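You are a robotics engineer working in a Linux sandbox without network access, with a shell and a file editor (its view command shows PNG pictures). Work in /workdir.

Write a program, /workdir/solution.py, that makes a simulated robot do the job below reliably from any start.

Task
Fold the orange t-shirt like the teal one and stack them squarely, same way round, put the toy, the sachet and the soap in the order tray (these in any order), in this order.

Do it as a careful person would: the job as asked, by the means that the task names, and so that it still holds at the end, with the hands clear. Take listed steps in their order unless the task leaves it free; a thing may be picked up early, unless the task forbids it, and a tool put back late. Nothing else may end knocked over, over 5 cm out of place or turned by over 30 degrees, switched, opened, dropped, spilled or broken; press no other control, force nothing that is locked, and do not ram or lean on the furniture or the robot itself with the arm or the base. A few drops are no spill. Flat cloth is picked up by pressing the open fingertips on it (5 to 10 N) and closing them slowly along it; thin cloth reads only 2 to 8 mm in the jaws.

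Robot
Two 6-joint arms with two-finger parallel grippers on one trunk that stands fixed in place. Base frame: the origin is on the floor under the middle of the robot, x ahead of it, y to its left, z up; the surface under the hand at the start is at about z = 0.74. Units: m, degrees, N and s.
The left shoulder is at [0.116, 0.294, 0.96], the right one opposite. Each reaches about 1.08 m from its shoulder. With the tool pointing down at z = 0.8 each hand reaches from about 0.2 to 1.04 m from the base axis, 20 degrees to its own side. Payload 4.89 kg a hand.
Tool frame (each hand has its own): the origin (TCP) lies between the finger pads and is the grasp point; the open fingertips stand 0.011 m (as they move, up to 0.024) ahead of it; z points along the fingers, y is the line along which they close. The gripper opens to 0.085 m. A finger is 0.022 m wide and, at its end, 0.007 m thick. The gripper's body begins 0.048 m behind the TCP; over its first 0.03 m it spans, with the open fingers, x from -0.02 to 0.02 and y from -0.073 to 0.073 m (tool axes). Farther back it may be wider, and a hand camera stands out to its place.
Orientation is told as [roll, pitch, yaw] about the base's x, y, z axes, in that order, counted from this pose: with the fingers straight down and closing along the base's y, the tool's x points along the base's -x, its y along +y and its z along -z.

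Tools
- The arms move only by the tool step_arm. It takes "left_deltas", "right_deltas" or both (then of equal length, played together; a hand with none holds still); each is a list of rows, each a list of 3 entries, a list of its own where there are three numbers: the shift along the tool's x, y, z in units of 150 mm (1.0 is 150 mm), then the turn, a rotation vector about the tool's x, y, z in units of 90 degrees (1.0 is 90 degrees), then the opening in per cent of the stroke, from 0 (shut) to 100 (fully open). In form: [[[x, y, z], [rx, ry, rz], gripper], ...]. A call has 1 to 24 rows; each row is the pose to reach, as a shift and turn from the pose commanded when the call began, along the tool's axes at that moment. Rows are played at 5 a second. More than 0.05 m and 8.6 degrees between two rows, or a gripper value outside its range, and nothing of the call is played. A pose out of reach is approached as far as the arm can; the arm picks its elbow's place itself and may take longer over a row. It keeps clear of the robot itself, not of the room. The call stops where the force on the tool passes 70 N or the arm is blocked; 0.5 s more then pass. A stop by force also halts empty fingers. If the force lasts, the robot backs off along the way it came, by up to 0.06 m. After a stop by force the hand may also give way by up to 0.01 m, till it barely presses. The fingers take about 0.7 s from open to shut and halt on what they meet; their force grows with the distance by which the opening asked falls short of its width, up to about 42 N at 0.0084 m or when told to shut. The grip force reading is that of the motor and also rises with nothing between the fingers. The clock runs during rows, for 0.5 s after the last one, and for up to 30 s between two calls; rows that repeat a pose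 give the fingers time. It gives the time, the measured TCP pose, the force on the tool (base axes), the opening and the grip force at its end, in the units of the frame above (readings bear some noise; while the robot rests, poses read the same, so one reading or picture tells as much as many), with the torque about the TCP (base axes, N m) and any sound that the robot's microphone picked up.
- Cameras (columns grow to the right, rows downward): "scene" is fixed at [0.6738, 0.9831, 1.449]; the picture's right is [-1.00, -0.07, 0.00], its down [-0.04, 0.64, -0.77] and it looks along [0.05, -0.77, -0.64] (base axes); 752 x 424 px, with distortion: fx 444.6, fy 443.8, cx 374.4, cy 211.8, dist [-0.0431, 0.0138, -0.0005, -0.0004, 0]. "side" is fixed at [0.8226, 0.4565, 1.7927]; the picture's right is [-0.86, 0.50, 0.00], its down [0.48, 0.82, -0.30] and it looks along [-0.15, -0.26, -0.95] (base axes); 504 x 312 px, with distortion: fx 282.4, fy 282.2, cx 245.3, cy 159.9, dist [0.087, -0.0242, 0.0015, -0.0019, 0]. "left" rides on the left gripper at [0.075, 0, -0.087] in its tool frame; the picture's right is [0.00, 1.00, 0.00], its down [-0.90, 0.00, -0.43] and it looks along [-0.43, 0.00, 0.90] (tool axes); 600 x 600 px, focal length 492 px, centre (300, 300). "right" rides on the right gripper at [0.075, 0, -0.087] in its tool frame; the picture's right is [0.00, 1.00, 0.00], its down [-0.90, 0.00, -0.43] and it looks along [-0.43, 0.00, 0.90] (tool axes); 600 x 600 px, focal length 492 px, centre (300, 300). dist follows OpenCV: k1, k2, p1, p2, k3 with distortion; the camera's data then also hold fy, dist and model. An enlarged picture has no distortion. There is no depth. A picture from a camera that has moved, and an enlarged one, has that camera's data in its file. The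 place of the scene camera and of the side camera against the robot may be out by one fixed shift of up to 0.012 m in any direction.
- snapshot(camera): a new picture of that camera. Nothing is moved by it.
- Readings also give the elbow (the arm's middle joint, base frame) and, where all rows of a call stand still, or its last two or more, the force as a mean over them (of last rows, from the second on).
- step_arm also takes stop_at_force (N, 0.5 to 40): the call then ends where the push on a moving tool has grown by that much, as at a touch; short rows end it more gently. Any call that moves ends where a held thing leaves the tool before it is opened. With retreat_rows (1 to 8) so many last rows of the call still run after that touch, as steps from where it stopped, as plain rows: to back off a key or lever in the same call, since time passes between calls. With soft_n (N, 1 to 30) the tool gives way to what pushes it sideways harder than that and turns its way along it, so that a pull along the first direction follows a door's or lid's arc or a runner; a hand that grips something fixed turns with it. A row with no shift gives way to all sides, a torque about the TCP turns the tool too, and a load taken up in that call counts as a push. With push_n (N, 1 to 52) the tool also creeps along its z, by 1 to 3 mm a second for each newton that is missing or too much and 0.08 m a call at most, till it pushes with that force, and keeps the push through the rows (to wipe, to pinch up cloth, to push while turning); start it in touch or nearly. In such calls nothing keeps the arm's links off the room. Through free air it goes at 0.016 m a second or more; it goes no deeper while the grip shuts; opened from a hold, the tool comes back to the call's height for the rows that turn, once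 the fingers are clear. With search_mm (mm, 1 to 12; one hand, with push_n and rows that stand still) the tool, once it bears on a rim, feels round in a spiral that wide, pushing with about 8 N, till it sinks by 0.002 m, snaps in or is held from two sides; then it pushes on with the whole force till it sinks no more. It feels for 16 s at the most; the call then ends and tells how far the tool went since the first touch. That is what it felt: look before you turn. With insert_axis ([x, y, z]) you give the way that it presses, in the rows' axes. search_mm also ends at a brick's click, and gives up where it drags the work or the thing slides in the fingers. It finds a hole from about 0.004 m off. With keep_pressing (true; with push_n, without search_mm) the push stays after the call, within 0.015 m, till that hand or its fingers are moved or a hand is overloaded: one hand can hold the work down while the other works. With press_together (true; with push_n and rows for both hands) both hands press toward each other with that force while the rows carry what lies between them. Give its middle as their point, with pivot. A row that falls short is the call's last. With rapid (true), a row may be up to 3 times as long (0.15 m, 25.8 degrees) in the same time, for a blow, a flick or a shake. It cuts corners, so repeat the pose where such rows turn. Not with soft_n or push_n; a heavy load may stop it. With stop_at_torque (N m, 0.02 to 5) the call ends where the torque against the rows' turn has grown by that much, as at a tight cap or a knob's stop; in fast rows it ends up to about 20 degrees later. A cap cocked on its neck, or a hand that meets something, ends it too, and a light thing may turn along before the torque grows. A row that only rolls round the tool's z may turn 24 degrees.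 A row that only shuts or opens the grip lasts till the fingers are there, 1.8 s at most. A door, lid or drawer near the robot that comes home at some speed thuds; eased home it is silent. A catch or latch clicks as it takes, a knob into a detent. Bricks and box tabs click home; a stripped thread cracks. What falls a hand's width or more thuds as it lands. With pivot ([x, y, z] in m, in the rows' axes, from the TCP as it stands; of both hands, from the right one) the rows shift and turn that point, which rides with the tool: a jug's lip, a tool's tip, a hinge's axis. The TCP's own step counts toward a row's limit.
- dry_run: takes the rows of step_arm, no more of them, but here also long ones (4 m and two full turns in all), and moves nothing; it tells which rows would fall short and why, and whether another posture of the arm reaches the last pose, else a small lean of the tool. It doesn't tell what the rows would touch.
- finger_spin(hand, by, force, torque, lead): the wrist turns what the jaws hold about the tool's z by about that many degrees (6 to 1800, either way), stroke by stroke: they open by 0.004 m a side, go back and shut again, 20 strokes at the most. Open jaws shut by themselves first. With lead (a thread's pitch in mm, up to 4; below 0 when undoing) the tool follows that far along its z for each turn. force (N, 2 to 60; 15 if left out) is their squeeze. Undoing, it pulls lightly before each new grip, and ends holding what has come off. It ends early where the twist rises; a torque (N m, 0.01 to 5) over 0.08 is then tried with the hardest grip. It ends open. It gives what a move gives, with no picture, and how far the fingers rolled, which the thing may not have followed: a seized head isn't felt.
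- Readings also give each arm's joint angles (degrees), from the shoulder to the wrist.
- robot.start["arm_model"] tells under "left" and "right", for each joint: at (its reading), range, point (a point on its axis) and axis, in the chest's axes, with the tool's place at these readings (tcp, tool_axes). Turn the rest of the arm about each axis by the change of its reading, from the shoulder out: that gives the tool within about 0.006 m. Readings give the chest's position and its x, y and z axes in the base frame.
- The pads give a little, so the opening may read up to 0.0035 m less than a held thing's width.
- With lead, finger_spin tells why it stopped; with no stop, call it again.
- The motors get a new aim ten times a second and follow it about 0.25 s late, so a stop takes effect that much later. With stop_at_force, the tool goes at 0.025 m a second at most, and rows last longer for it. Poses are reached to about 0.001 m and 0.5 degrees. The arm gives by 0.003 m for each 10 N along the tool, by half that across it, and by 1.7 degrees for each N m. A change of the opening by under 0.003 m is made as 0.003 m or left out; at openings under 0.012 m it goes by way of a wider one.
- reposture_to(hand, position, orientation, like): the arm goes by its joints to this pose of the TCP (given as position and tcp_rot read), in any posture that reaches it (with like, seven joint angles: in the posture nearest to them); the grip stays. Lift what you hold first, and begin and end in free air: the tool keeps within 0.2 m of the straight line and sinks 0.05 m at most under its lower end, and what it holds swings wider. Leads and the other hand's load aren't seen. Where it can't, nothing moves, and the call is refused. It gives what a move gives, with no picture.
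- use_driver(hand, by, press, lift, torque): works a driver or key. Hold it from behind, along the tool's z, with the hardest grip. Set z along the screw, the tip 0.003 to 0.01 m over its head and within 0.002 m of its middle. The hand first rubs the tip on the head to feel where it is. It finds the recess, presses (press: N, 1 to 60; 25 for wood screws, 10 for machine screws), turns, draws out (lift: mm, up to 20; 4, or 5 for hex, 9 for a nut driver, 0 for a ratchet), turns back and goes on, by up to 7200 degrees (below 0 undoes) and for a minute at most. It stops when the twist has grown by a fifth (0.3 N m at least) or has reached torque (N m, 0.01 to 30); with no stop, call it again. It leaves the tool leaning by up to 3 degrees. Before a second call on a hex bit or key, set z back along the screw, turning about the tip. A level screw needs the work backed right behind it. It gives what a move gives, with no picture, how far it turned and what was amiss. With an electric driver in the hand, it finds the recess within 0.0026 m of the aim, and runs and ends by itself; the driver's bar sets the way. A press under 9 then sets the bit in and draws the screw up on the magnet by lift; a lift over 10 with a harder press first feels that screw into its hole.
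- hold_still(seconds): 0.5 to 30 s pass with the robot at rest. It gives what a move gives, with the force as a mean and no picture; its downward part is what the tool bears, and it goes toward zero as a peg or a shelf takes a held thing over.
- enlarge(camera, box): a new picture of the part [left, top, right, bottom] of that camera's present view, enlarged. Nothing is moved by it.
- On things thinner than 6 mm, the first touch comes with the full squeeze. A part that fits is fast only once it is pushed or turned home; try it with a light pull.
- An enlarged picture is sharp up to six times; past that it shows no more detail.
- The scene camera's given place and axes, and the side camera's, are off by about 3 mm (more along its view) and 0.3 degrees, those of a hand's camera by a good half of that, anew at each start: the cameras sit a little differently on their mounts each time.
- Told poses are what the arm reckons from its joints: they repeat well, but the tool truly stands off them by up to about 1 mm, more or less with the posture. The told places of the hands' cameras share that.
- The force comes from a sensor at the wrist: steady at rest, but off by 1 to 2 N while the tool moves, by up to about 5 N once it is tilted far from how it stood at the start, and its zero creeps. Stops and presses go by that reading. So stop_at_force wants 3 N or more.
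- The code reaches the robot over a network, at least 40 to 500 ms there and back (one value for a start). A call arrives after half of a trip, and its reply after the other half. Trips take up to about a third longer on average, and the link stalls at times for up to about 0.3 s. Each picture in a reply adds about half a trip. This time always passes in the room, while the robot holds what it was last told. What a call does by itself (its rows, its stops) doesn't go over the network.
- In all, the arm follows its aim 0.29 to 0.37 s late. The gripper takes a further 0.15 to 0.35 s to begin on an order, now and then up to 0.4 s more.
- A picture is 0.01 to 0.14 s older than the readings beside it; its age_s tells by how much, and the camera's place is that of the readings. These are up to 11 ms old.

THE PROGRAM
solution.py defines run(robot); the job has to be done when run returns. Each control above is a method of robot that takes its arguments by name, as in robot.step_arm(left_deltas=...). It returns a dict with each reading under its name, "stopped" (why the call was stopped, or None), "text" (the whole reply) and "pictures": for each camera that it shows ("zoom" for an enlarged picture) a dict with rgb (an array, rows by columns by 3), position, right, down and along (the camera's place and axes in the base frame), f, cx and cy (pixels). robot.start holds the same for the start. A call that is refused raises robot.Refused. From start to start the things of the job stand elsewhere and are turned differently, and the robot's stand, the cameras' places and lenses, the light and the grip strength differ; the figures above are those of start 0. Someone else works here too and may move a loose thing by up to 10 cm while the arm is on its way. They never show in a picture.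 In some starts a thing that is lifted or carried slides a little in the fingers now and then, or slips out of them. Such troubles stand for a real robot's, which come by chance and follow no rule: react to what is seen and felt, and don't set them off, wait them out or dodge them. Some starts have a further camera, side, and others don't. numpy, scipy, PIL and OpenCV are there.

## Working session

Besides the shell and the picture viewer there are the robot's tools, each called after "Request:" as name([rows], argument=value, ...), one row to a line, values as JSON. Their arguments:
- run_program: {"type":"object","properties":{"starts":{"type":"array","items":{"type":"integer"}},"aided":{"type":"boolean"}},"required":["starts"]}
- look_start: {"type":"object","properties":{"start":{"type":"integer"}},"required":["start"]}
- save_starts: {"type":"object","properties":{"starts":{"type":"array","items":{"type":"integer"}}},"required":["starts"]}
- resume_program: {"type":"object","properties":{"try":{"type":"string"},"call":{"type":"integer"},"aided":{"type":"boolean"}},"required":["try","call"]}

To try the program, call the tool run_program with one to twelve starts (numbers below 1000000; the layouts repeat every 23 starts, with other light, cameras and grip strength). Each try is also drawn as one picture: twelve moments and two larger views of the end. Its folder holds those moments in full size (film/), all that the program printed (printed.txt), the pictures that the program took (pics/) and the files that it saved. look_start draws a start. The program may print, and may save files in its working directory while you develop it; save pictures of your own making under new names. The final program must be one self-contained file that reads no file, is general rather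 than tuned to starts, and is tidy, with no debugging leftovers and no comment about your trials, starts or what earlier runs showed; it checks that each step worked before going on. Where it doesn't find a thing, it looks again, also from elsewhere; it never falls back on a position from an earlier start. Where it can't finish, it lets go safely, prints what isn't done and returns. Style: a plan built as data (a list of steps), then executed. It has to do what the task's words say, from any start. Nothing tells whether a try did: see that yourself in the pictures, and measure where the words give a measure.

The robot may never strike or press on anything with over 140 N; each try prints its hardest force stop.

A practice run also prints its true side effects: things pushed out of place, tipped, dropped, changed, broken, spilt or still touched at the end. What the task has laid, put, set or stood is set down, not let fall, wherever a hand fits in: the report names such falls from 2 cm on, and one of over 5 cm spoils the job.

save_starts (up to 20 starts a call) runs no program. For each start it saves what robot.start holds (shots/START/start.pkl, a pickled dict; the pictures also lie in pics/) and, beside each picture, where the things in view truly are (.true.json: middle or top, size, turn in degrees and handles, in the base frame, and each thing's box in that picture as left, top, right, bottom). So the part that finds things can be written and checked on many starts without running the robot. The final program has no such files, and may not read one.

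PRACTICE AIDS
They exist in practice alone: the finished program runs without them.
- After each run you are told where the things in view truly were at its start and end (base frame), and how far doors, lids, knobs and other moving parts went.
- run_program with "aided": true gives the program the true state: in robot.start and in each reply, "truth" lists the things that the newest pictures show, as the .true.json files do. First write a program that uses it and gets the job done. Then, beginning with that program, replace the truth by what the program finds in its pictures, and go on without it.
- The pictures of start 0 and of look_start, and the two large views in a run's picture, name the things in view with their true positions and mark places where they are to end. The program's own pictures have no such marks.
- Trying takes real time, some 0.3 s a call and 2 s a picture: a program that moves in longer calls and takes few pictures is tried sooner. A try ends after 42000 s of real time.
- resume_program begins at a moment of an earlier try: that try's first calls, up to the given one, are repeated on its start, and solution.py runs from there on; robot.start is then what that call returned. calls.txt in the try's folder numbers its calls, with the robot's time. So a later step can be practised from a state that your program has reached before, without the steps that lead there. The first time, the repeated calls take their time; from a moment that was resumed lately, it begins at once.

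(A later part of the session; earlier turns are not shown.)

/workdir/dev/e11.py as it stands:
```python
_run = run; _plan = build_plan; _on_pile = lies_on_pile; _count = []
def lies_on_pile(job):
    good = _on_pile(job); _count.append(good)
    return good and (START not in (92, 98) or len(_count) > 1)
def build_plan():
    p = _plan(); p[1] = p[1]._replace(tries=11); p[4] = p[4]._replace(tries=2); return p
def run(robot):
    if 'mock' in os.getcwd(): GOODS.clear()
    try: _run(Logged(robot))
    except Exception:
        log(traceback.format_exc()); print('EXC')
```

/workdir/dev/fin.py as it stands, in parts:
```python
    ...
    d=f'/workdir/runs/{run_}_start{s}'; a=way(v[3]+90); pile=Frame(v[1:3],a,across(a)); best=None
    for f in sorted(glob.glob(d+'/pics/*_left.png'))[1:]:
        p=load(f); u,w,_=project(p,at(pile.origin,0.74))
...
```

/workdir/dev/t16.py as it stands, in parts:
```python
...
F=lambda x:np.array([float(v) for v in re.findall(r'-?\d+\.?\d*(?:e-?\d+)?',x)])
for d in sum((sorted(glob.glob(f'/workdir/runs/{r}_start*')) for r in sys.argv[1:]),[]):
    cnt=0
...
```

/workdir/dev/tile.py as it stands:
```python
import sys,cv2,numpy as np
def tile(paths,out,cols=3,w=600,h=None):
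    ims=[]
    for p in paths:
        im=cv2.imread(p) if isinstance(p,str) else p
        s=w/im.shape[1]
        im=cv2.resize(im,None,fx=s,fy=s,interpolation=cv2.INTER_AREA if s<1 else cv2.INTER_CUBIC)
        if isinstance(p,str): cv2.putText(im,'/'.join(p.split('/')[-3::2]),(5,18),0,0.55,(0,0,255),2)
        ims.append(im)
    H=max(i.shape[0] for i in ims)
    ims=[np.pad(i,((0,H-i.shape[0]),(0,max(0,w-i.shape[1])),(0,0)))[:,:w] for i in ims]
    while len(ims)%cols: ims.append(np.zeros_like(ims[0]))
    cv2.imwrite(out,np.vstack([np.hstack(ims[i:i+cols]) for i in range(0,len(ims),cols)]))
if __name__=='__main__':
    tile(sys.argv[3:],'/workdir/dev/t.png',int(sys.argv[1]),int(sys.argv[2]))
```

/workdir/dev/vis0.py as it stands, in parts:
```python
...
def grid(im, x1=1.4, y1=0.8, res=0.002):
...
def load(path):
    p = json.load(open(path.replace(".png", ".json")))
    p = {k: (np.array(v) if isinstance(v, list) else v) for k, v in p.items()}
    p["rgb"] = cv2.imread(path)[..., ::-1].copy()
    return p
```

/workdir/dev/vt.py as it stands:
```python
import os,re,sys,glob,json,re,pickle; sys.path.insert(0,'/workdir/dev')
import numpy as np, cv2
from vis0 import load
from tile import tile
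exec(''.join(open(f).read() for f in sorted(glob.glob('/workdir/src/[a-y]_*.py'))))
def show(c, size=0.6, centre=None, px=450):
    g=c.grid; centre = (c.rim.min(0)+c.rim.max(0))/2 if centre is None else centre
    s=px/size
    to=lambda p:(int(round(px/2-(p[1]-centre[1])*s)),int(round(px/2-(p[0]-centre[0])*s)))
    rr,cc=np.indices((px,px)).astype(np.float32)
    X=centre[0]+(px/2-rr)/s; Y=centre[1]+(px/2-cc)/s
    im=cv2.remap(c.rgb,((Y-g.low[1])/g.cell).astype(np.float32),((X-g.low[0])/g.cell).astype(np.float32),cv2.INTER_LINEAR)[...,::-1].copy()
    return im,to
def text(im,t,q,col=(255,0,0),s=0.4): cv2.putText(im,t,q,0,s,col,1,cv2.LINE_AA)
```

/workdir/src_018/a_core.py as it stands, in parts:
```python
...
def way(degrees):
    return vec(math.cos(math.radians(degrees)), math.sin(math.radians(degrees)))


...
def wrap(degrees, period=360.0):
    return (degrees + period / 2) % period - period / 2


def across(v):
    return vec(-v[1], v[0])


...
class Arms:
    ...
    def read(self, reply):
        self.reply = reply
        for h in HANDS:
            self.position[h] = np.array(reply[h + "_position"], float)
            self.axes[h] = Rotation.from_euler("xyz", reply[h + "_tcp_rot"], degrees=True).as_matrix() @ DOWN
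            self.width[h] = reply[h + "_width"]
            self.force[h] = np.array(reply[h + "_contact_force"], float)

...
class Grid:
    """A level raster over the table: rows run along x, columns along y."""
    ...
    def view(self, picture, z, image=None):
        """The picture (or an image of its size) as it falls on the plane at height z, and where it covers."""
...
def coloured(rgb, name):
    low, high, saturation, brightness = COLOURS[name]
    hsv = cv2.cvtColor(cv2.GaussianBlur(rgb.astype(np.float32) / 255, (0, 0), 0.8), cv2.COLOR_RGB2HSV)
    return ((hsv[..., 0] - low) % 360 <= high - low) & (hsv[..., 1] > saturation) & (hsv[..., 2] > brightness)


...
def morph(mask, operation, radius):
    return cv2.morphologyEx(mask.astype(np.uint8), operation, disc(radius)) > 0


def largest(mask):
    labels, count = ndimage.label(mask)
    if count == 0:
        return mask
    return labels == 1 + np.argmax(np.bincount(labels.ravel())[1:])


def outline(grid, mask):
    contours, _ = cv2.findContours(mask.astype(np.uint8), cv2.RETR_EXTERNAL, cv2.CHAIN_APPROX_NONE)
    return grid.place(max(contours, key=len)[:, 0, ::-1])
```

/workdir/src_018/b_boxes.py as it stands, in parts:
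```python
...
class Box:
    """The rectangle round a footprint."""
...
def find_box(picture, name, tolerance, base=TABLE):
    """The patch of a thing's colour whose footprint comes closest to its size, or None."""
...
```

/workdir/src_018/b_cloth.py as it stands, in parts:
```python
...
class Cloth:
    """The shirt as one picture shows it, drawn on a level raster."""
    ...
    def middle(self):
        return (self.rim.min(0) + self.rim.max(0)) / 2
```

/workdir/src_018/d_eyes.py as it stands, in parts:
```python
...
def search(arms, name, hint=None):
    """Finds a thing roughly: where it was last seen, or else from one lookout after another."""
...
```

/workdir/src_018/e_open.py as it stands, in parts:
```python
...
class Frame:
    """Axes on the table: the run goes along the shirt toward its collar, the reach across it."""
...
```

View /workdir/dev/t.png

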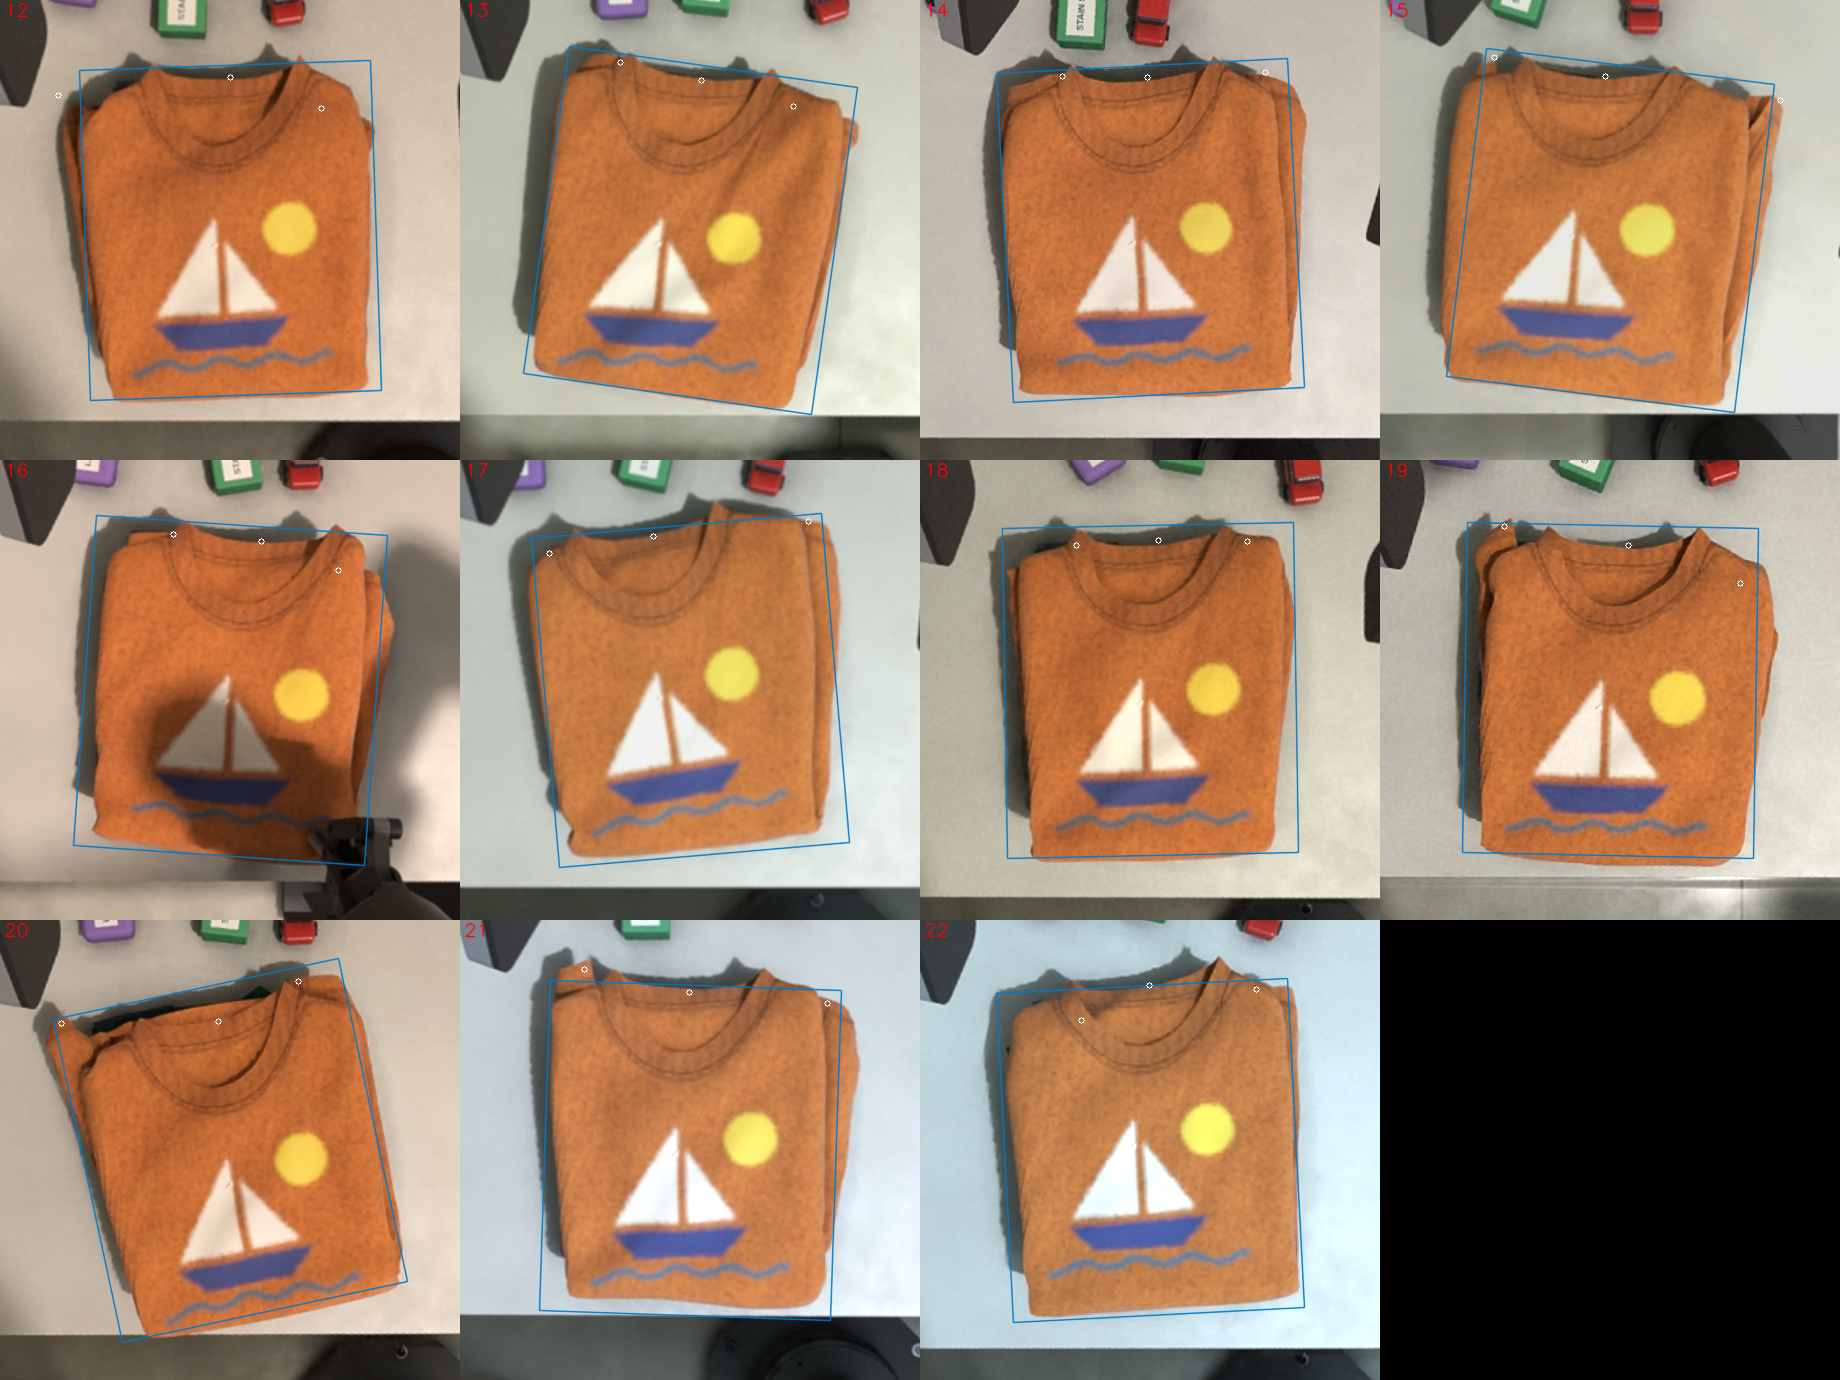

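```bash
cd /workdir; nproc; for s in 12 14 16 22; do d=runs/018_start$s; stat -c '%y %n' $d/solution.py $d/pics/003_left.png $d/film.png $(ls $d/pics/*_right.png | tail -1) | cut -c12-19,36-; done; echo; for s in 115 118 121 125; do echo "== $s"; sed -n '/^STEP 3/,/^STACKED/p' runs/017_start$s/log.txt | grep -v "snapshot" | cut -c1-250; done | head -90; head -5 dev/e[1-9].py dev/e11.py | cut -c1-160 | grep -E "^(#|==)"
```

```text
2
03:28:06 runs/018_start12/solution.py
00:00:00 runs/018_start12/pics/003_left.png
00:00:00 runs/018_start12/film.png
00:00:00 runs/018_start12/pics/075_right.png
03:28:10 runs/018_start14/solution.py
00:00:00 runs/018_start14/pics/003_left.png
00:00:00 runs/018_start14/film.png
00:00:00 runs/018_start14/pics/101_right.png
03:27:38 runs/018_start16/solution.py
00:00:00 runs/018_start16/pics/003_left.png
00:00:00 runs/018_start16/film.png
00:00:00 runs/018_start16/pics/125_right.png
03:27:39 runs/018_start22/solution.py
00:00:00 runs/018_start22/pics/003_left.png
00:00:00 runs/018_start22/film.png
00:00:00 runs/018_start22/pics/077_right.png

== 115
STEP 3 fold it in half
[45] 9r t=105.9 real=8 l [0.523,-0.363,0.855] [21,-24,-16] F[0.4,0.3,1.1] w0.0367 g0.1 | r [0.681,-0.36,0.854] [20,0,-1] F[0.3,0.5,0.3] w0.0367 g0.0  
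pinch left [ 0.536 -0.366] yaw -11.17 lean [28.342 14.48 ]
   TRUTH [[0.637, -0.357, 0.748], [0.558, -0.365, 0.755], [0.642, -0.008, 0.777], [0.556, 0.008, 0.746]] neck [0.607, 0.105, 0.742] open 0.51 top 0.785
pinch right [ 0.683 -0.363] yaw -1.17 lean [ 0.408 19.996]
[48] 10r t=109.8 real=99 l [0.524,-0.347,0.77] [20,-25,-16] F[0.6,-2.3,4.5] w0.0032 g10.9 | r [0.683,-0.348,0.769] [20,0,-1] F[0.3,-0.7,7.3] w0.0029 g33.7  
[49] 2r t=112.2 real=137 l [0.524,-0.347,0.769] [21,-24,-16] F[-0.1,-1.1,4.4] w0.0032 g33.5  
[50] 18r t=117.5 real=373 l [0.543,0.104,0.783] [1,-5,-11] F[0.2,-0.9,1.2] w0.0032 g33.8 | r [0.693,0.1,0.782] [6,8,0] F[0.2,-0.3,1.4] w0.0029 g33.1  
[51] 1r t=119.1 real=129 l [0.543,0.104,0.783] [1,-5,-11] F[0.1,-0.2,0.4] w0.0371 g0.1 | r [0.693,0.1,0.782] [6,8,0] F[0.5,0.4,0.7] w0.0367 g0.1  
[52] 4r t=121.6 real=68 l [0.541,0.116,0.871] [1,-5,-11] F[-0.2,0.0,0.2] w0.0371 g0.2 | r [0.699,0.108,0.87] [6,8,0] F[0.6,0.6,-0.3] w0.0367 g0.0  
[53] 6r t=124.4 real=5 l [0.518,0.301,1.089] [0,0,0] F[0.3,0.1,0.0] w0.0853 g0.0 | r [0.53,-0.159,1.331] [0,0,0] F[-0.2,0.3,0.0] w0.0853 g0.1  
   TRUTH [[0.648, 0.126, 0.752], [0.566, 0.129, 0.742], [0.642, 0.002, 0.76], [0.556, 0.012, 0.745]] neck [0.61, 0.107, 0.742] open 0.26 top 0.779
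LOOK area 0.045 print 0.0
SQUARE length 0.246 widths [0.201 0.202] all 0.204 stray 0.001 0.002 fill 0.904 at [0.613 0.011] 91.626 collar None
STEP 4 stack it on the teal shirt
[55] 2r t=127.0 real=4 l [0.592,0.448,1.13] [0,26,3] F[0.0,0.5,-1.1] w0.0853 g0.0  
PILE [0.561 0.446] 2.783
[57] 8r t=130.8 real=7 l [0.696,-0.101,0.852] [10,10,3] F[-0.1,0.3,0.0] w0.0374 g0.0 | r [0.539,-0.104,0.852] [10,-5,1] F[0.3,0.2,0.2] w0.0371 g0.1  
pinch left [ 0.689 -0.111] yaw 1.626 lean [-10.28    9.712]
   TRUTH [[0.648, 0.126, 0.752], [0.566, 0.129, 0.742], [0.642, 0.002, 0.76], [0.556, 0.012, 0.745]] neck [0.61, 0.107, 0.742] open 0.26 top 0.779
pinch right [ 0.544 -0.11 ] yaw 1.626 lean [ 4.714 10.138]
[60] 10r t=134.7 real=145 l [0.693,-0.089,0.773] [10,10,2] F[-0.1,-2.5,6.8] w0.0068 g27.2 | r [0.542,-0.088,0.772] [10,-5,1] F[1.3,-0.8,4.8] w0.0083 g23.2  
[61] 9r t=137.3 real=125 l [0.687,0.049,1.04] [0,5,2] F[0.2,0.0,-0.5] w0.0065 g24.8 | r [0.537,0.045,1.041] [3,-9,2] F[0.1,0.1,-0.8] w0.0079 g21.3  
[62] 20r t=142.3 real=332 l [0.719,0.526,1.052] [0,0,93] F[0.4,-2.2,0.4] w0.0065 g23.7 | r [0.714,0.371,1.05] [-42,-27,103] F[-0.5,3.1,1.3] w0.0072 g20.6  
[63] hold_still real=118 t: 144.0
left_position: [0.719, 0.5258, 1.0518]
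left_tcp_rot: [-0.3, 0.1, 92.7]
left_contact_force: [-0.2, -2.2, 0.1]
left_mean force: [0.09, -2.05, 0.19]
left_wrist_torque: [0.06, -0.01, -0.06]
left_width: 0.0065
left_grasp_force: 24.6
left_joint angles: [-20.8, 22.8, 0.0, 75.8, 98.9, 89.8, 71.9]
l
[64] 15r t=147.8 real=306 l [0.462,0.514,0.82] [2,4,93] F[3.1,-0.1,6.5] w0.0065 g25.7 | r [0.468,0.363,0.82] [-3,-10,93] F[2.9,0.4,4.7] w0.0076 g20.4  
[65] 1r t=150.8 real=140 l [0.463,0.514,0.822] [2,4,93] F[0.2,-0.3,0.2] w0.0371 g0.0 | r [0.467,0.364,0.822] [-3,-10,93] F[0.1,0.3,0.0] w0.0371 g0.0  
[66] 4r t=152.4 real=48 l [0.423,0.516,0.908] [2,4,93] F[0.0,0.0,-0.4] w0.0371 g0.0 | r [0.426,0.355,0.906] [-2,-10,93] F[0.1,0.3,-0.1] w0.0371 g0.1  
[67] 8r t=154.8 real=4 l [0.425,0.516,1.02] [3,4,93] F[0.6,0.9,-0.6] w0.0371 g0.1 | r [0.518,-0.3,1.091] [0,0,0] F[0.1,-0.1,-0.2] w0.0853 g0.1  
[68] 5r t=156.7 real=3 l [0.591,0.448,1.128] [0,26,3] F[0.0,0.3,-0.9] w0.0853 g0.0  
   TRUTH [[0.664, 0.542, 0.785], [0.676, 0.37, 0.791], [0.568, 0.495, 0.787], [0.597, 0.399, 0.795]] neck [0.667, 0.435, 0.785] open 0.29 top 0.817
STACKED run -0.131 0.119 reach -0.113 0.119 size [0.251 0.232] fill 0.878 teal 0.0 print 78.06 501.5
== 118
STEP 3 fold it in half
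[45] 8r t=129.5 real=8 l [0.596,-0.361,0.855] [23,-39,-20] F[0.5,-0.1,0.1] w0.0376 g0.0 | r [0.739,-0.379,0.854] [20,0,-2] F[-0.8,-0.6,0.9] w0.0376 g0.1  
pinch left [ 0.612 -0.368] yaw -12.171 lean [43.253 10.82 ]
   TRUTH [[0.698, -0.371, 0.751], [0.642, -0.351, 0.756], [0.745, -0.02, 0.764], [0.613, 0.002, 0.752]] neck [0.683, 0.094, 0.743] open 0.47 top 0.775
pinch right [ 0.737 -0.379] yaw -2.171 lean [ 0.758 19.986]
[48] 11r t=134.3 real=138 l [0.596,-0.347,0.767] [24,-39,-21] F[0.5,-1.2,4.0] w0.0025 g44.8 | r [0.738,-0.363,0.767] [20,0,-2] F[-0.7,-1.7,5.4] w0.0032 g9.6  
[49] 2r t=138.1 real=141 r [0.738,-0.362,0.769] [20,0,-2] F[-0.6,-0.4,3.3] w0.0025 g45.0  
[50] 20r t=143.4 real=187 l [0.623,0.092,0.783] [8,-13,-13] F[0.0,-0.7,1.2] w0.0025 g45.1 | r [0.757,0.086,0.78] [6,8,-2] F[-0.9,-1.2,1.1] w0.0025 g44.5  
[51] 1r t=145.3 real=129 l [0.623,0.092,0.783] [8,-13,-13] F[-0.3,-0.3,0.9] w0.0376 g0.0 | r [0.757,0.086,0.78] [6,8,-2] F[-0.8,-0.2,0.7] w0.0372 g0.0  
[52] 4r t=148.0 real=134 l [0.614,0.1,0.87] [8,-13,-13] F[-0.2,-0.1,0.0] w0.0376 g0.0 | r [0.763,0.094,0.868] [6,8,-2] F[-0.1,-0.3,-0.5] w0.0372 g0.1  
[53] 6r t=150.3 real=6 l [0.596,0.297,1.091] [0,0,0] F[0.3,0.0,0.3] w0.0851 g0.1 | r [0.607,-0.161,1.331] [0,0,0] F[0.8,-0.7,-0.3] w0.0851 g0.0  
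   TRUTH [[0.718, 0.117, 0.746], [0.664, 0.097, 0.753], [0.754, -0.003, 0.754], [0.614, 0.009, 0.747]] neck [0.686, 0.101, 0.742] open 0.25 top 0.782
LOOK area 0.043 print 0.0
SQUARE length 0.241 widths [0.193 0.187] all 0.193 stray 0.001 0.003 fill 0.928 at [ 0.686 -0.   ] 88.906 collar None
STEP 4 stack it on the teal shirt
[55] 2r t=153.8 real=5 l [0.691,0.278,1.131] [0,26,-12] F[-0.3,0.2,1.3] w0.0851 g0.0  
PILE [0.662 0.284] 1.371
[57] 6r t=157.9 real=8 l [0.753,-0.116,0.851] [10,0,-1] F[-0.5,0.2,0.7] w0.0376 g0.1 | r [0.61,-0.108,0.853] [10,-20,-3] F[0.0,-0.6,0.5] w0.0372 g0.0  
pinch left [ 0.752 -0.12 ] yaw -1.094 lean [0.191 9.998]
   TRUTH [[0.718, 0.117, 0.746], [0.664, 0.097, 0.753], [0.754, -0.003, 0.754], [0.614, 0.009, 0.747]] neck [0.686, 0.101, 0.742] open 0.25 top 0.782
pinch right [ 0.615 -0.112] yaw -1.094 lean [20.187  9.616]
[60] 10r t=162.5 real=185 l [0.753,-0.098,0.773] [10,0,-1] F[-2.1,-1.2,7.1] w0.0068 g35.1 | r [0.608,-0.089,0.773] [10,-20,-3] F[0.3,-2.0,5.6] w0.0068 g25.4  
[61] 9r t=165.4 real=262 l [0.758,0.033,1.031] [6,8,-1] F[-0.9,-0.3,-0.1] w0.0065 g34.3 | r [0.615,0.037,1.032] [4,-9,-1] F[1.0,-0.7,-0.7] w0.0065 g24.7  
[62] 15r t=169.6 real=175 l [0.822,0.357,1.045] [5,1,92] F[-0.8,-0.2,0.3] w0.0061 g33.7 | r [0.814,0.212,1.045] [-26,-19,96] F[-0.6,0.1,-0.4] w0.0061 g23.7  
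[63] hold_still real=67 t: 171.6
left_position: [0.8224, 0.3567, 1.0459]
left_tcp_rot: [4.9, 1.3, 91.7]
left_contact_force: [-0.4, -0.9, 0.5]
left_mean force: [-0.41, -0.78, 0.53]
left_wrist_torque: [0.03, -0.07, -0.08]
left_width: 0.0061
left_grasp_force: 33.4
left_joint angles: [-5.7, 41.6, 0.0, 45.9, 82.5, 89.0, 85.9]
l
[64] 14r t=175.5 real=133 l [0.573,0.354,0.819] [4,9,92] F[3.1,-2.8,7.1] w0.0065 g33.6 | r [0.572,0.209,0.82] [-6,-8,92] F[2.6,0.3,6.8] w0.0065 g25.1  
[65] 1r t=178.4 real=85 l [0.573,0.354,0.821] [4,9,91] F[-0.4,0.1,0.9] w0.0372 g0.1 | r [0.573,0.208,0.822] [-7,-9,92] F[-0.7,-1.0,0.2] w0.0372 g0.0  
[66] 4r t=180.2 real=39 l [0.536,0.358,0.905] [5,9,91] F[-1.1,0.2,0.0] w0.0372 g0.1 | r [0.529,0.202,0.906] [-5,-8,92] F[0.1,0.0,0.2] w0.0372 g0.0  
[67] 7r t=183.6 real=5 l [0.537,0.36,1.02] [5,9,91] F[-0.6,0.1,0.5] w0.0372 g0.0 | r [0.594,-0.302,1.09] [0,0,0] F[-0.1,0.2,-0.3] w0.0851 g0.2  
[68] 5r t=186.6 real=4 l [0.692,0.278,1.13] [0,25,-12] F[-0.3,0.0,0.7] w0.0851 g0.1  
   TRUTH [[0.76, 0.374, 0.783], [0.774, 0.216, 0.787], [0.698, 0.332, 0.789], [0.692, 0.218, 0.799]] neck [0.775, 0.28, 0.783] open 0.28 top 0.816
STACKED run -0.127 0.126 reach -0.111 0.115 size [0.253 0.226] fill 0.856 teal 0.0 print 76.24 436.4
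== 121
STEP 3 fold it in half
[62] 8r t=154.1 real=7 l [0.557,-0.355,0.854] [22,-29,-17] F[0.3,1.2,-0.3] w0.0376 g0.0 | r [0.706,-0.37,0.855] [20,0,-1] F[0.1,-2.4,0.1] w0.0367 g0.0  
pinch left [ 0.572 -0.361] yaw -10.931 lean [33.191 13.65 ]
   TRUTH [[0.644, -0.36, 0.749], [0.602, -0.359, 0.754], [0.666, -0.007, 0.771], [0.58, 0.001, 0.753]] neck [0.627, 0.096, 0.742] open 0.47 top 0.785
pinch right [ 0.707 -0.372] yaw -0.931 lean [ 0.325 19.997]
==> dev/e1.py <==
==> dev/e2.py <==
==> dev/e3.py <==
==> dev/e4.py <==
==> dev/e5.py <==
==> dev/e6.py <==
==> dev/e7.py <==
==> dev/e8.py <==
==> dev/e9.py <==
==> dev/e11.py <==
```

```bash
cd /workdir; python3 - <<'E'
exec(open('/workdir/dev/vt.py').read())
ims=[]
G=Grid((0.1,-0.7),(1.2,0.8),0.001)
for s in (12,14,15,16,20,21):
    d=f'runs/018_start{s}'; R=sorted(glob.glob(d+'/pics/*_right.png'))
    high=[f for f in R if load(f)['position'][2]>1.35]
    for f,z in zip(high[-2:],(0.748,0.755)):
        c=Cloth(load(f),G,z); im,to=show(c,0.52 if z<0.75 else 0.34,px=460); im=np.clip(im*(215/np.percentile(im[...,2],85)),0,255).astype(np.uint8); text(im,f'{s} {f[-13:]}',(4,16),(0,0,255),0.6); ims.append(im)
tile(ims,'/workdir/dev/t.png',4,460)
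E
```

```text
(no output)
```

View /workdir/dev/t.png

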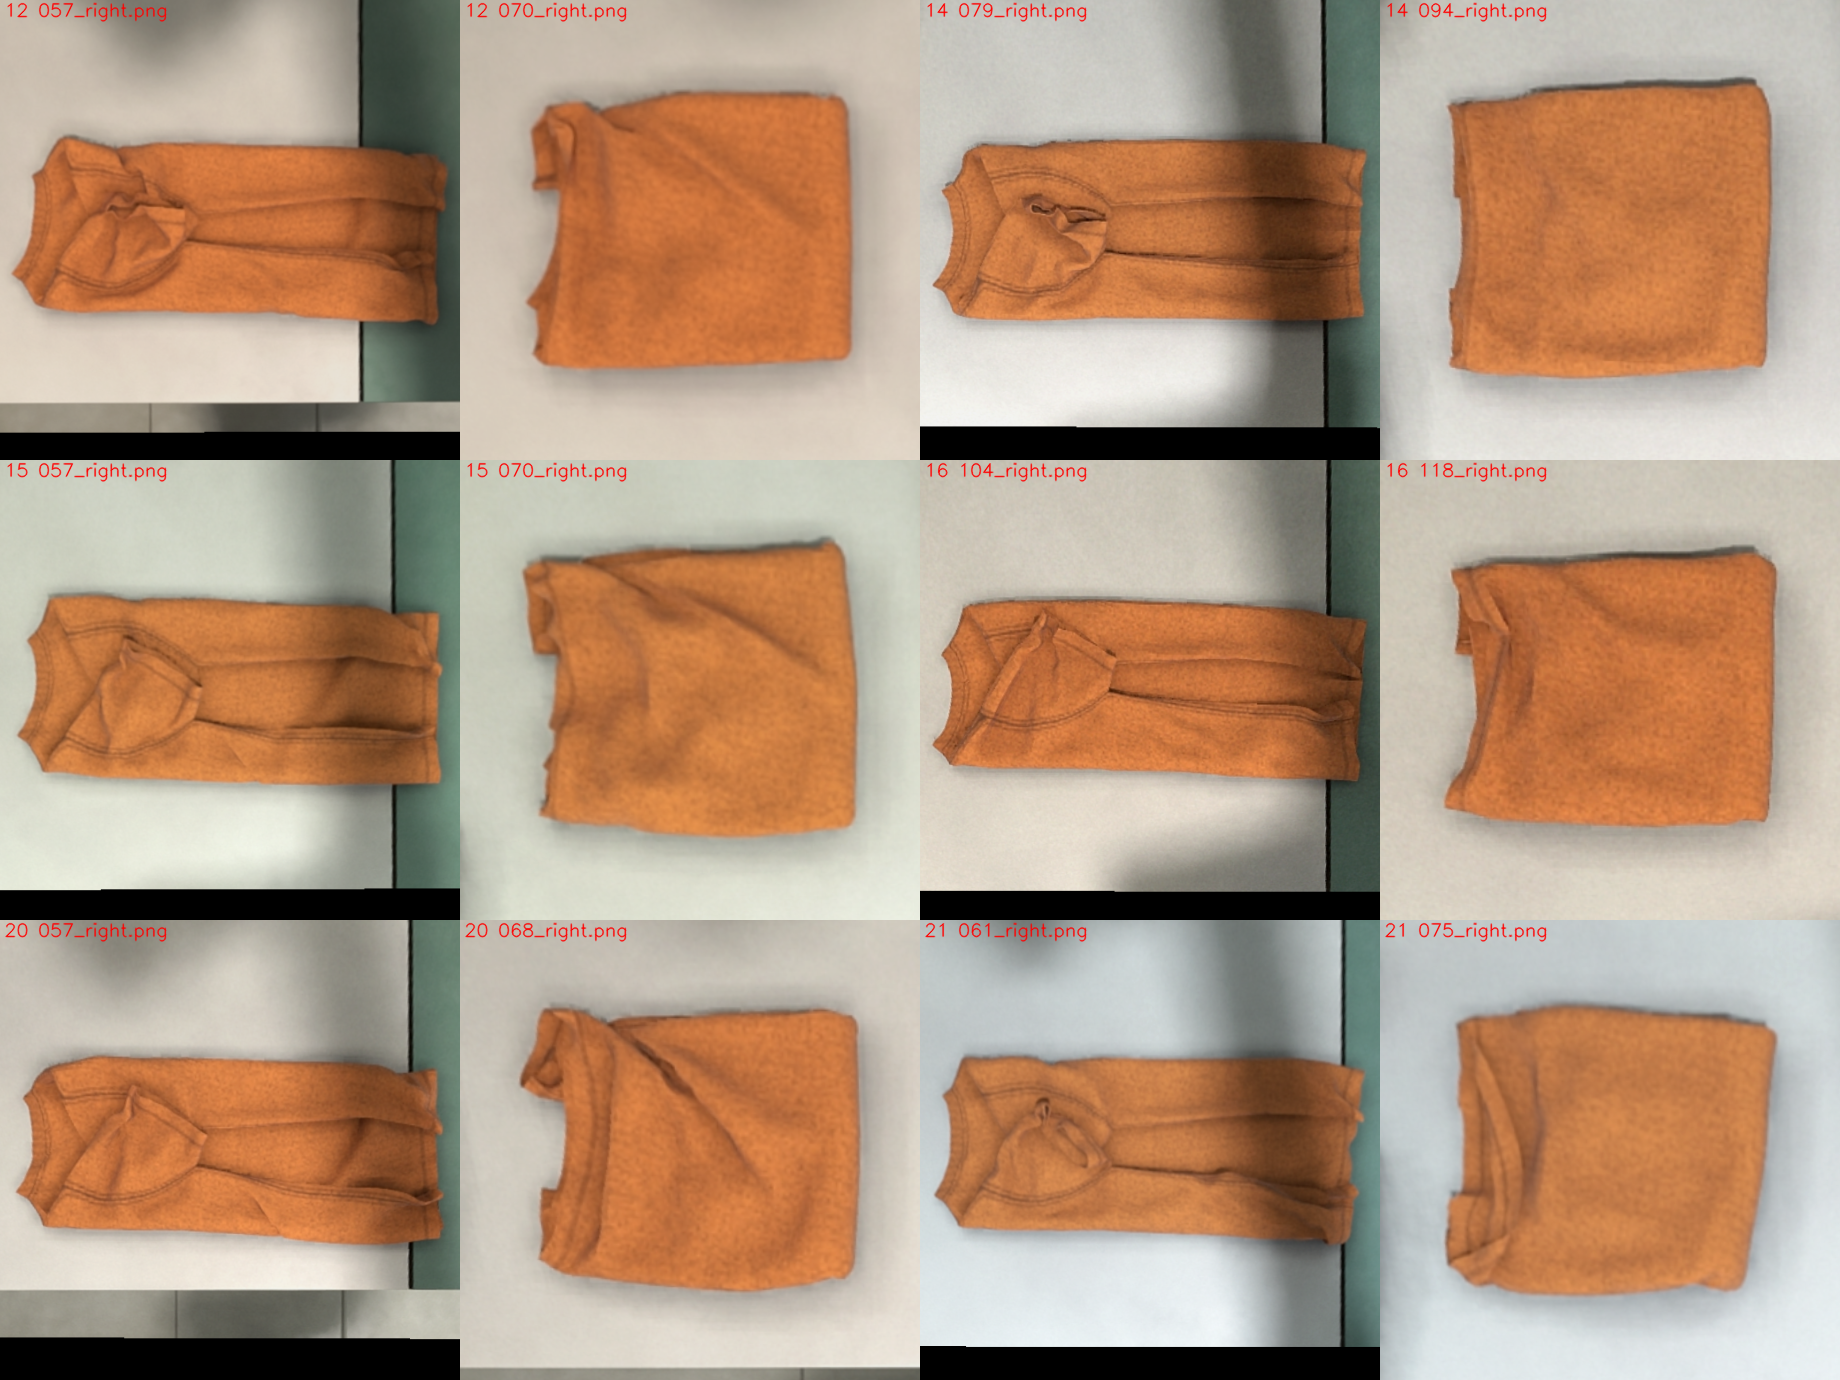

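```bash
cd /workdir; cat > dev/stick.py <<'E'
exec(open('/workdir/dev/vt.py').read())
G=Grid((0.1,-0.7),(1.2,0.8),0.001)
def metrics(c,a):
    fr=Frame(c.middle(),a,across(a)); hull=cv2.convexHull(c.rim.astype(np.float32))[:,0]
    m=ndimage.binary_fill_holes(morph(c.mask,cv2.MORPH_CLOSE,6)); run,reach=fr.read(c.grid.xy[m]); out=[]
    for v,w in ((run,reach),(reach,run)):
        h,e=np.histogram(v,np.arange(-.2,.2,.002)); k=np.flatnonzero(h>0.5*np.percentile(h[h>0],70))
        out+=[e[k[0]]-v.min(),v.max()-e[k[-1]+1]]
    p=[]
    for v in (run,reach): p+=[np.percentile(v,2)-v.min(),v.max()-np.percentile(v,98)]
    return np.array(out)*1000,np.array(p)*1000,m.sum()*1e-6/(np.ptp(run)*np.ptp(reach)),np.ptp(run)*1000,np.ptp(reach)*1000
if __name__=='__main__':
  for r in sys.argv[1:]:
    for d in sorted(glob.glob(f'/workdir/runs/{r}_start*')):
        R=[f for f in sorted(glob.glob(d+'/pics/*_right.png'))[1:] if load(f)['position'][2]>1.35]
        c=Cloth(load(R[-1]),G,0.755); b=Box(c.rim); a=way(90+wrap(b.yaw-90,90)); A=metrics(c,a)
        n=int(R[-1].split('/')[-1][:3]); L=[f for f in sorted(glob.glob(d+'/pics/*_left.png')) if int(f.split('/')[-1][:3])>n]
        pb=find_box(load(L[0]),'teal',0.3); a=way(wrap(pb.yaw,90)); p0=load(L[0])['position']
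        f=[f for f in L[1:] if np.linalg.norm(load(f)['position']-p0)<0.02][0]
        B=metrics(Cloth(load(f),G,0.794),a)
        print(d[-12:].replace('start',''),' || '.join('%s %s fill %.2f %3.0fx%3.0f'%(np.round(M[0]).astype(int),np.round(M[1]).astype(int),*M[2:]) for M in (A,B)))
        if d.endswith('12'):
            class T: pass
            t=T(); t.grid=G; rgb,_=G.view(load(L[0]),0.772); t.mask=largest(coloured(rgb,'teal')); t.rim=outline(G,t.mask); t.middle=lambda:pb.centre
            print('teal',metrics(t,a)); t.rgb=rgb; cv2.imwrite('/workdir/dev/t.png',show(t,0.34,pb.centre,600)[0])
E
python3 dev/stick.py 017 018
```

```text
017_115 [ 1 13  3  2] [ 6 16  7  6] fill 0.92 242x203 || [ 3 13  4 16] [ 7 16  9 15] fill 0.87 252x234
017_116 [ 2 12  1  2] [ 6 16  6  6] fill 0.91 233x190 || [ 1 18 17  8] [ 6 18 16 10] fill 0.84 252x213
017_117 [ 2 11  2  8] [ 7 13  7 10] fill 0.89 230x198 || [ 9 17  1  7] [11 19  7 11] fill 0.86 260x222
017_118 [1 9 2 2] [ 7 14  6  6] fill 0.92 242x194 || [ 4 13  4 16] [ 9 17  8 15] fill 0.85 253x226
017_119 [ 2 16  1  5] [ 6 17  5  8] fill 0.91 244x202 || [ 4 14  9 11] [ 9 17 13 14] fill 0.85 250x226
017_120 [ 3 10  5  2] [ 7 13  9  7] fill 0.91 235x205 || [ 5 14 10  5] [10 18 14 10] fill 0.86 255x222
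017_121 [1 9 4 1] [ 7 13  8  6] fill 0.91 238x200 || [ 5 12  7  9] [ 9 15 10 12] fill 0.87 243x222
017_122 [1 9 2 3] [ 6 13  6  8] fill 0.93 232x197 || [ 3 12  8  8] [ 7 15 11 10] fill 0.88 251x210
017_123 [ 2 16  2  2] [ 7 12  8  6] fill 0.91 234x202 || [ 4 17  5 16] [ 8 18  8 13] fill 0.86 256x219
017_124 [2 3 2 5] [ 7 10  6  9] fill 0.93 238x209 || [ 3 10  6  5] [ 8 14 10  8] fill 0.90 249x216
017_125 [1 5 1 3] [ 7 10  6  8] fill 0.92 235x206 || [ 3 12 11  8] [ 8 17 14 11] fill 0.86 251x231
017_126 [ 1 22  2  3] [ 7 20  7  6] fill 0.89 237x202 || [ 6 25  2 16] [10 21  6 15] fill 0.82 261x222
/018_12 [1 9 4 1] [ 6 14  8  5] fill 0.92 240x203 || [ 2 12  4 12] [ 7 17 10 13] fill 0.86 252x230
teal (array([3.06377474, 3.08013003, 2.90437423, 4.90146175]), array([7.67077895, 8.0654919 , 6.80908432, 8.66582636]), np.float64(0.9281333963489492), np.float64(230.14390476592334), np.float64(205.80583597504955))
/018_13 [ 1 12  1  4] [ 6 14  6  8] fill 0.91 237x203 || [ 1 11  7  6] [ 7 15 11  9] fill 0.89 248x223
/018_14 [2 4 2 2] [6 8 8 7] fill 0.94 235x216 || [ 3 11  7  3] [ 8 14 11  8] fill 0.90 248x226
/018_15 [2 6 4 4] [ 7 11  8  8] fill 0.91 239x216 || [ 2 12  4  4] [ 7 16 10 10] fill 0.90 249x240
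/018_16 [ 1 14  5  2] [ 6 15  9  6] fill 0.91 241x203 || [ 4 12 11  2] [ 9 17 12  7] fill 0.87 252x217
/018_17 [2 8 1 3] [ 7 11  4  8] fill 0.94 236x194 || [ 1 16  9  6] [ 8 18 11 10] fill 0.86 253x230
/018_18 [ 3 13  3  1] [ 7 16  7  6] fill 0.91 242x194 || [ 1 12  8 10] [ 7 14 11 13] fill 0.87 247x212
/018_19 [ 5 26  1  7] [ 9 25  7 10] fill 0.85 246x209 || [ 1 14 11  5] [ 7 18 13  9] fill 0.87 253x224
/018_20 [ 2 14  4  5] [ 6 18  7  9] fill 0.88 248x207 || [ 1 13  4 17] [ 7 17  8 16] fill 0.86 252x232
/018_21 [4 5 2 4] [9 9 7 9] fill 0.91 232x212 || [ 3 11  6  5] [ 8 15 11  9] fill 0.88 248x227
/018_22 [ 2 15  4  1] [ 6 18 10  6] fill 0.90 241x206 || [ 4 17  3  6] [ 9 20  7 10] fill 0.88 258x215
```

View /workdir/dev/t.png

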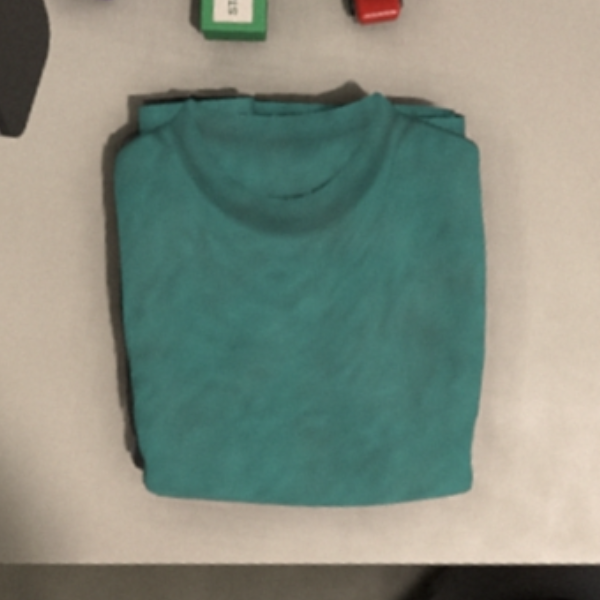

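```bash
cd /workdir; grep -n "HEM_BEYOND\|goal = " src_014/f_fold.py src_015/f_fold.py src_016/f_fold.py src_017/f_fold.py | cut -c1-220; python3 dev/stick.py 015 016 2>&1 | cut -c1-150; python3 - <<'E'
exec(open('/workdir/dev/vt.py').read())
F=lambda x:np.array([float(v) for v in re.findall(r'-?\d+\.?\d*(?:e-?\d+)?',x)])
for r in ('015','016','017'):
  A=[]
  for d in sorted(glob.glob(f'/workdir/runs/{r}_start*')):
    row=[]
    for l in open(d+'/log.txt'):
        if l.startswith('   TRUTH'): T=F(l); C=T[:12].reshape(4,3); N=T[12:15]
        if l.startswith('PILE'): p=F(l); pile=Frame(p[:2],way(p[2]),across(way(p[2])))
        if l.startswith('SQUARE'):
            m=re.search(r'at \[(.*?)\] (\S+)',l); a=way(float(m.group(2))); fr=Frame(F(m.group(1)),a,-across(a))
            P=[*(fr.read(C[:2,:2])[0]-fr.read(N[:2])[0]),*fr.read(C[:2,:2])[1]]
        if l.startswith('STACKED'):
            A.append(P+[*(pile.read(C[:2,:2])[0]-pile.read(N[:2])[0]),*pile.read(C[:2,:2])[1],pile.read(N[:2])[0]])
  A=np.array(A)*1000; print(r,'packet hem-neck run, reach | stack hem-neck run, reach, neck run'); print(A.mean(0).round(),A.std(0).round())
E
```

```text
src_014/f_fold.py:6:HEM_BEYOND = 0.008
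src_014/f_fold.py:126:    goal = (job.length / 2 - 0.008 if collar is None else frame.read(collar)[0].mean()) + HEM_BEYOND - HEM_BITE + 0.003
src_015/f_fold.py:6:HEM_BEYOND = 0.008
src_015/f_fold.py:133:    goal = (job.length / 2 - 0.008 if collar is None else frame.read(collar)[0].mean()) + HEM_BEYOND - HEM_BITE + 0.003
src_016/f_fold.py:6:HEM_BEYOND = 0.006
src_016/f_fold.py:133:    goal = (job.length / 2 - 0.008 if collar is None else frame.read(collar)[0].mean()) + HEM_BEYOND - HEM_BITE + 0.003
src_017/f_fold.py:6:HEM_BEYOND = 0.014
src_017/f_fold.py:136:    goal = (job.length / 2 - 0.008 if collar is None else frame.read(collar)[0].mean()) + HEM_BEYOND - HEM_BITE + 0.003
/015_69 [ 2 13  6  4] [ 6 17 10  8] fill 0.89 239x214 || [ 3 16  4 10] [ 8 19  9 12] fill 0.87 255x229
/015_70 [3 7 4 1] [ 8 13 10  7] fill 0.91 234x220 || [ 9 17  2  9] [12 17  8 13] fill 0.86 259x232
/015_71 [ 1 16  3  3] [ 6 18  9  6] fill 0.90 234x216 || [ 3 17  5  4] [ 8 19  9  8] fill 0.88 251x219
/015_72 [1 7 8 4] [ 6 12 10  8] fill 0.92 235x225 || [ 5 16  4  7] [11 18  9 11] fill 0.87 255x233
/015_73 [5 9 4 5] [ 8 12  8  9] fill 0.90 232x217 || [ 2 10  3  6] [ 7 15  9 10] fill 0.90 247x223
/015_74 [ 2 11  2  4] [ 7 14  7  8] fill 0.91 237x218 || [ 4 11 13 12] [ 8 16 15 14] fill 0.85 251x245
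/015_75 [4 8 3 4] [ 9 12  7  9] fill 0.90 232x209 || [ 5 13  6 14] [11 15  9 13] fill 0.85 252x223
/015_76 [4 8 2 5] [ 8 12  7  8] fill 0.91 237x214 || [ 1  9  7 11] [ 7 14 11 14] fill 0.89 248x230
/015_77 [ 0 10  2  4] [ 6 12  6  8] fill 0.92 236x196 || [ 1 12  4  8] [ 7 16  8 11] fill 0.88 251x204
/015_78 [1 5 5 2] [ 6 10  9  6] fill 0.93 233x205 || [2 7 5 6] [ 7 13  9 11] fill 0.91 249x218
/015_79 [ 3 11  1  2] [ 7 14  6  8] fill 0.92 238x215 || [ 4 13  5  5] [ 8 17 10  9] fill 0.90 257x230
/015_80 [ 1 18  2  5] [ 6 17  6  9] fill 0.89 243x211 || [ 3 10  8  4] [ 9 13 12  9] fill 0.89 247x233
016_100 [ 1 11  5  1] [ 6 15 10  6] fill 0.90 234x208 || [ 7 20  5  7] [11 21  9 10] fill 0.87 259x227
016_101 [ 3 22  2  1] [ 8 24  8  6] fill 0.87 248x221 || [ 5 22  2  7] [10 19  7 11] fill 0.86 265x231
016_102 [2 6 6 2] [ 7 11 10  7] fill 0.91 228x200 || [ 2 11  6  4] [ 8 15  9  7] fill 0.91 252x206
016_103 [ 0 14  3  3] [ 5 17  7  7] fill 0.92 232x206 || [ 4 14  3 14] [ 9 17  7 14] fill 0.86 256x219
/016_92 [ 2 13  3  0] [ 7 16  7  6] fill 0.91 237x213 || [10 21  3  8] [12 22  8 11] fill 0.84 267x237
/016_93 [ 2 12  6  0] [ 6 16 10  6] fill 0.89 236x212 || [ 5 13 11 11] [10 13 14 14] fill 0.85 253x233
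Traceback (most recent call last):
  File "/workdir/dev/stick.py", line 18, in <module>
    pb=find_box(load(L[0]),'teal',0.3); a=way(wrap(pb.yaw,90)); p0=load(L[0])['position']
                                                   ^^^^^^
AttributeError: 'NoneType' object has no attribute 'yaw'
015 packet hem-neck run, reach | stack hem-neck run, reach, neck run
[  8.   2.  42. -48. -12. -16.  78. -80. 115.] [ 9.  8. 10. 11. 14. 11. 18. 15.  5.]
016 packet hem-neck run, reach | stack hem-neck run, reach, neck run
[  3.  -5.  35. -37. -14. -20.  87. -68. 117.] [ 6. 12. 13. 12.  9. 16. 21. 15.  6.]
017 packet hem-neck run, reach | stack hem-neck run, reach, neck run
[ 12.   6.  25. -40.  -9. -15.  69. -78. 113.] [10. 11. 12.  9. 13. 15. 19. 12.  7.]
```

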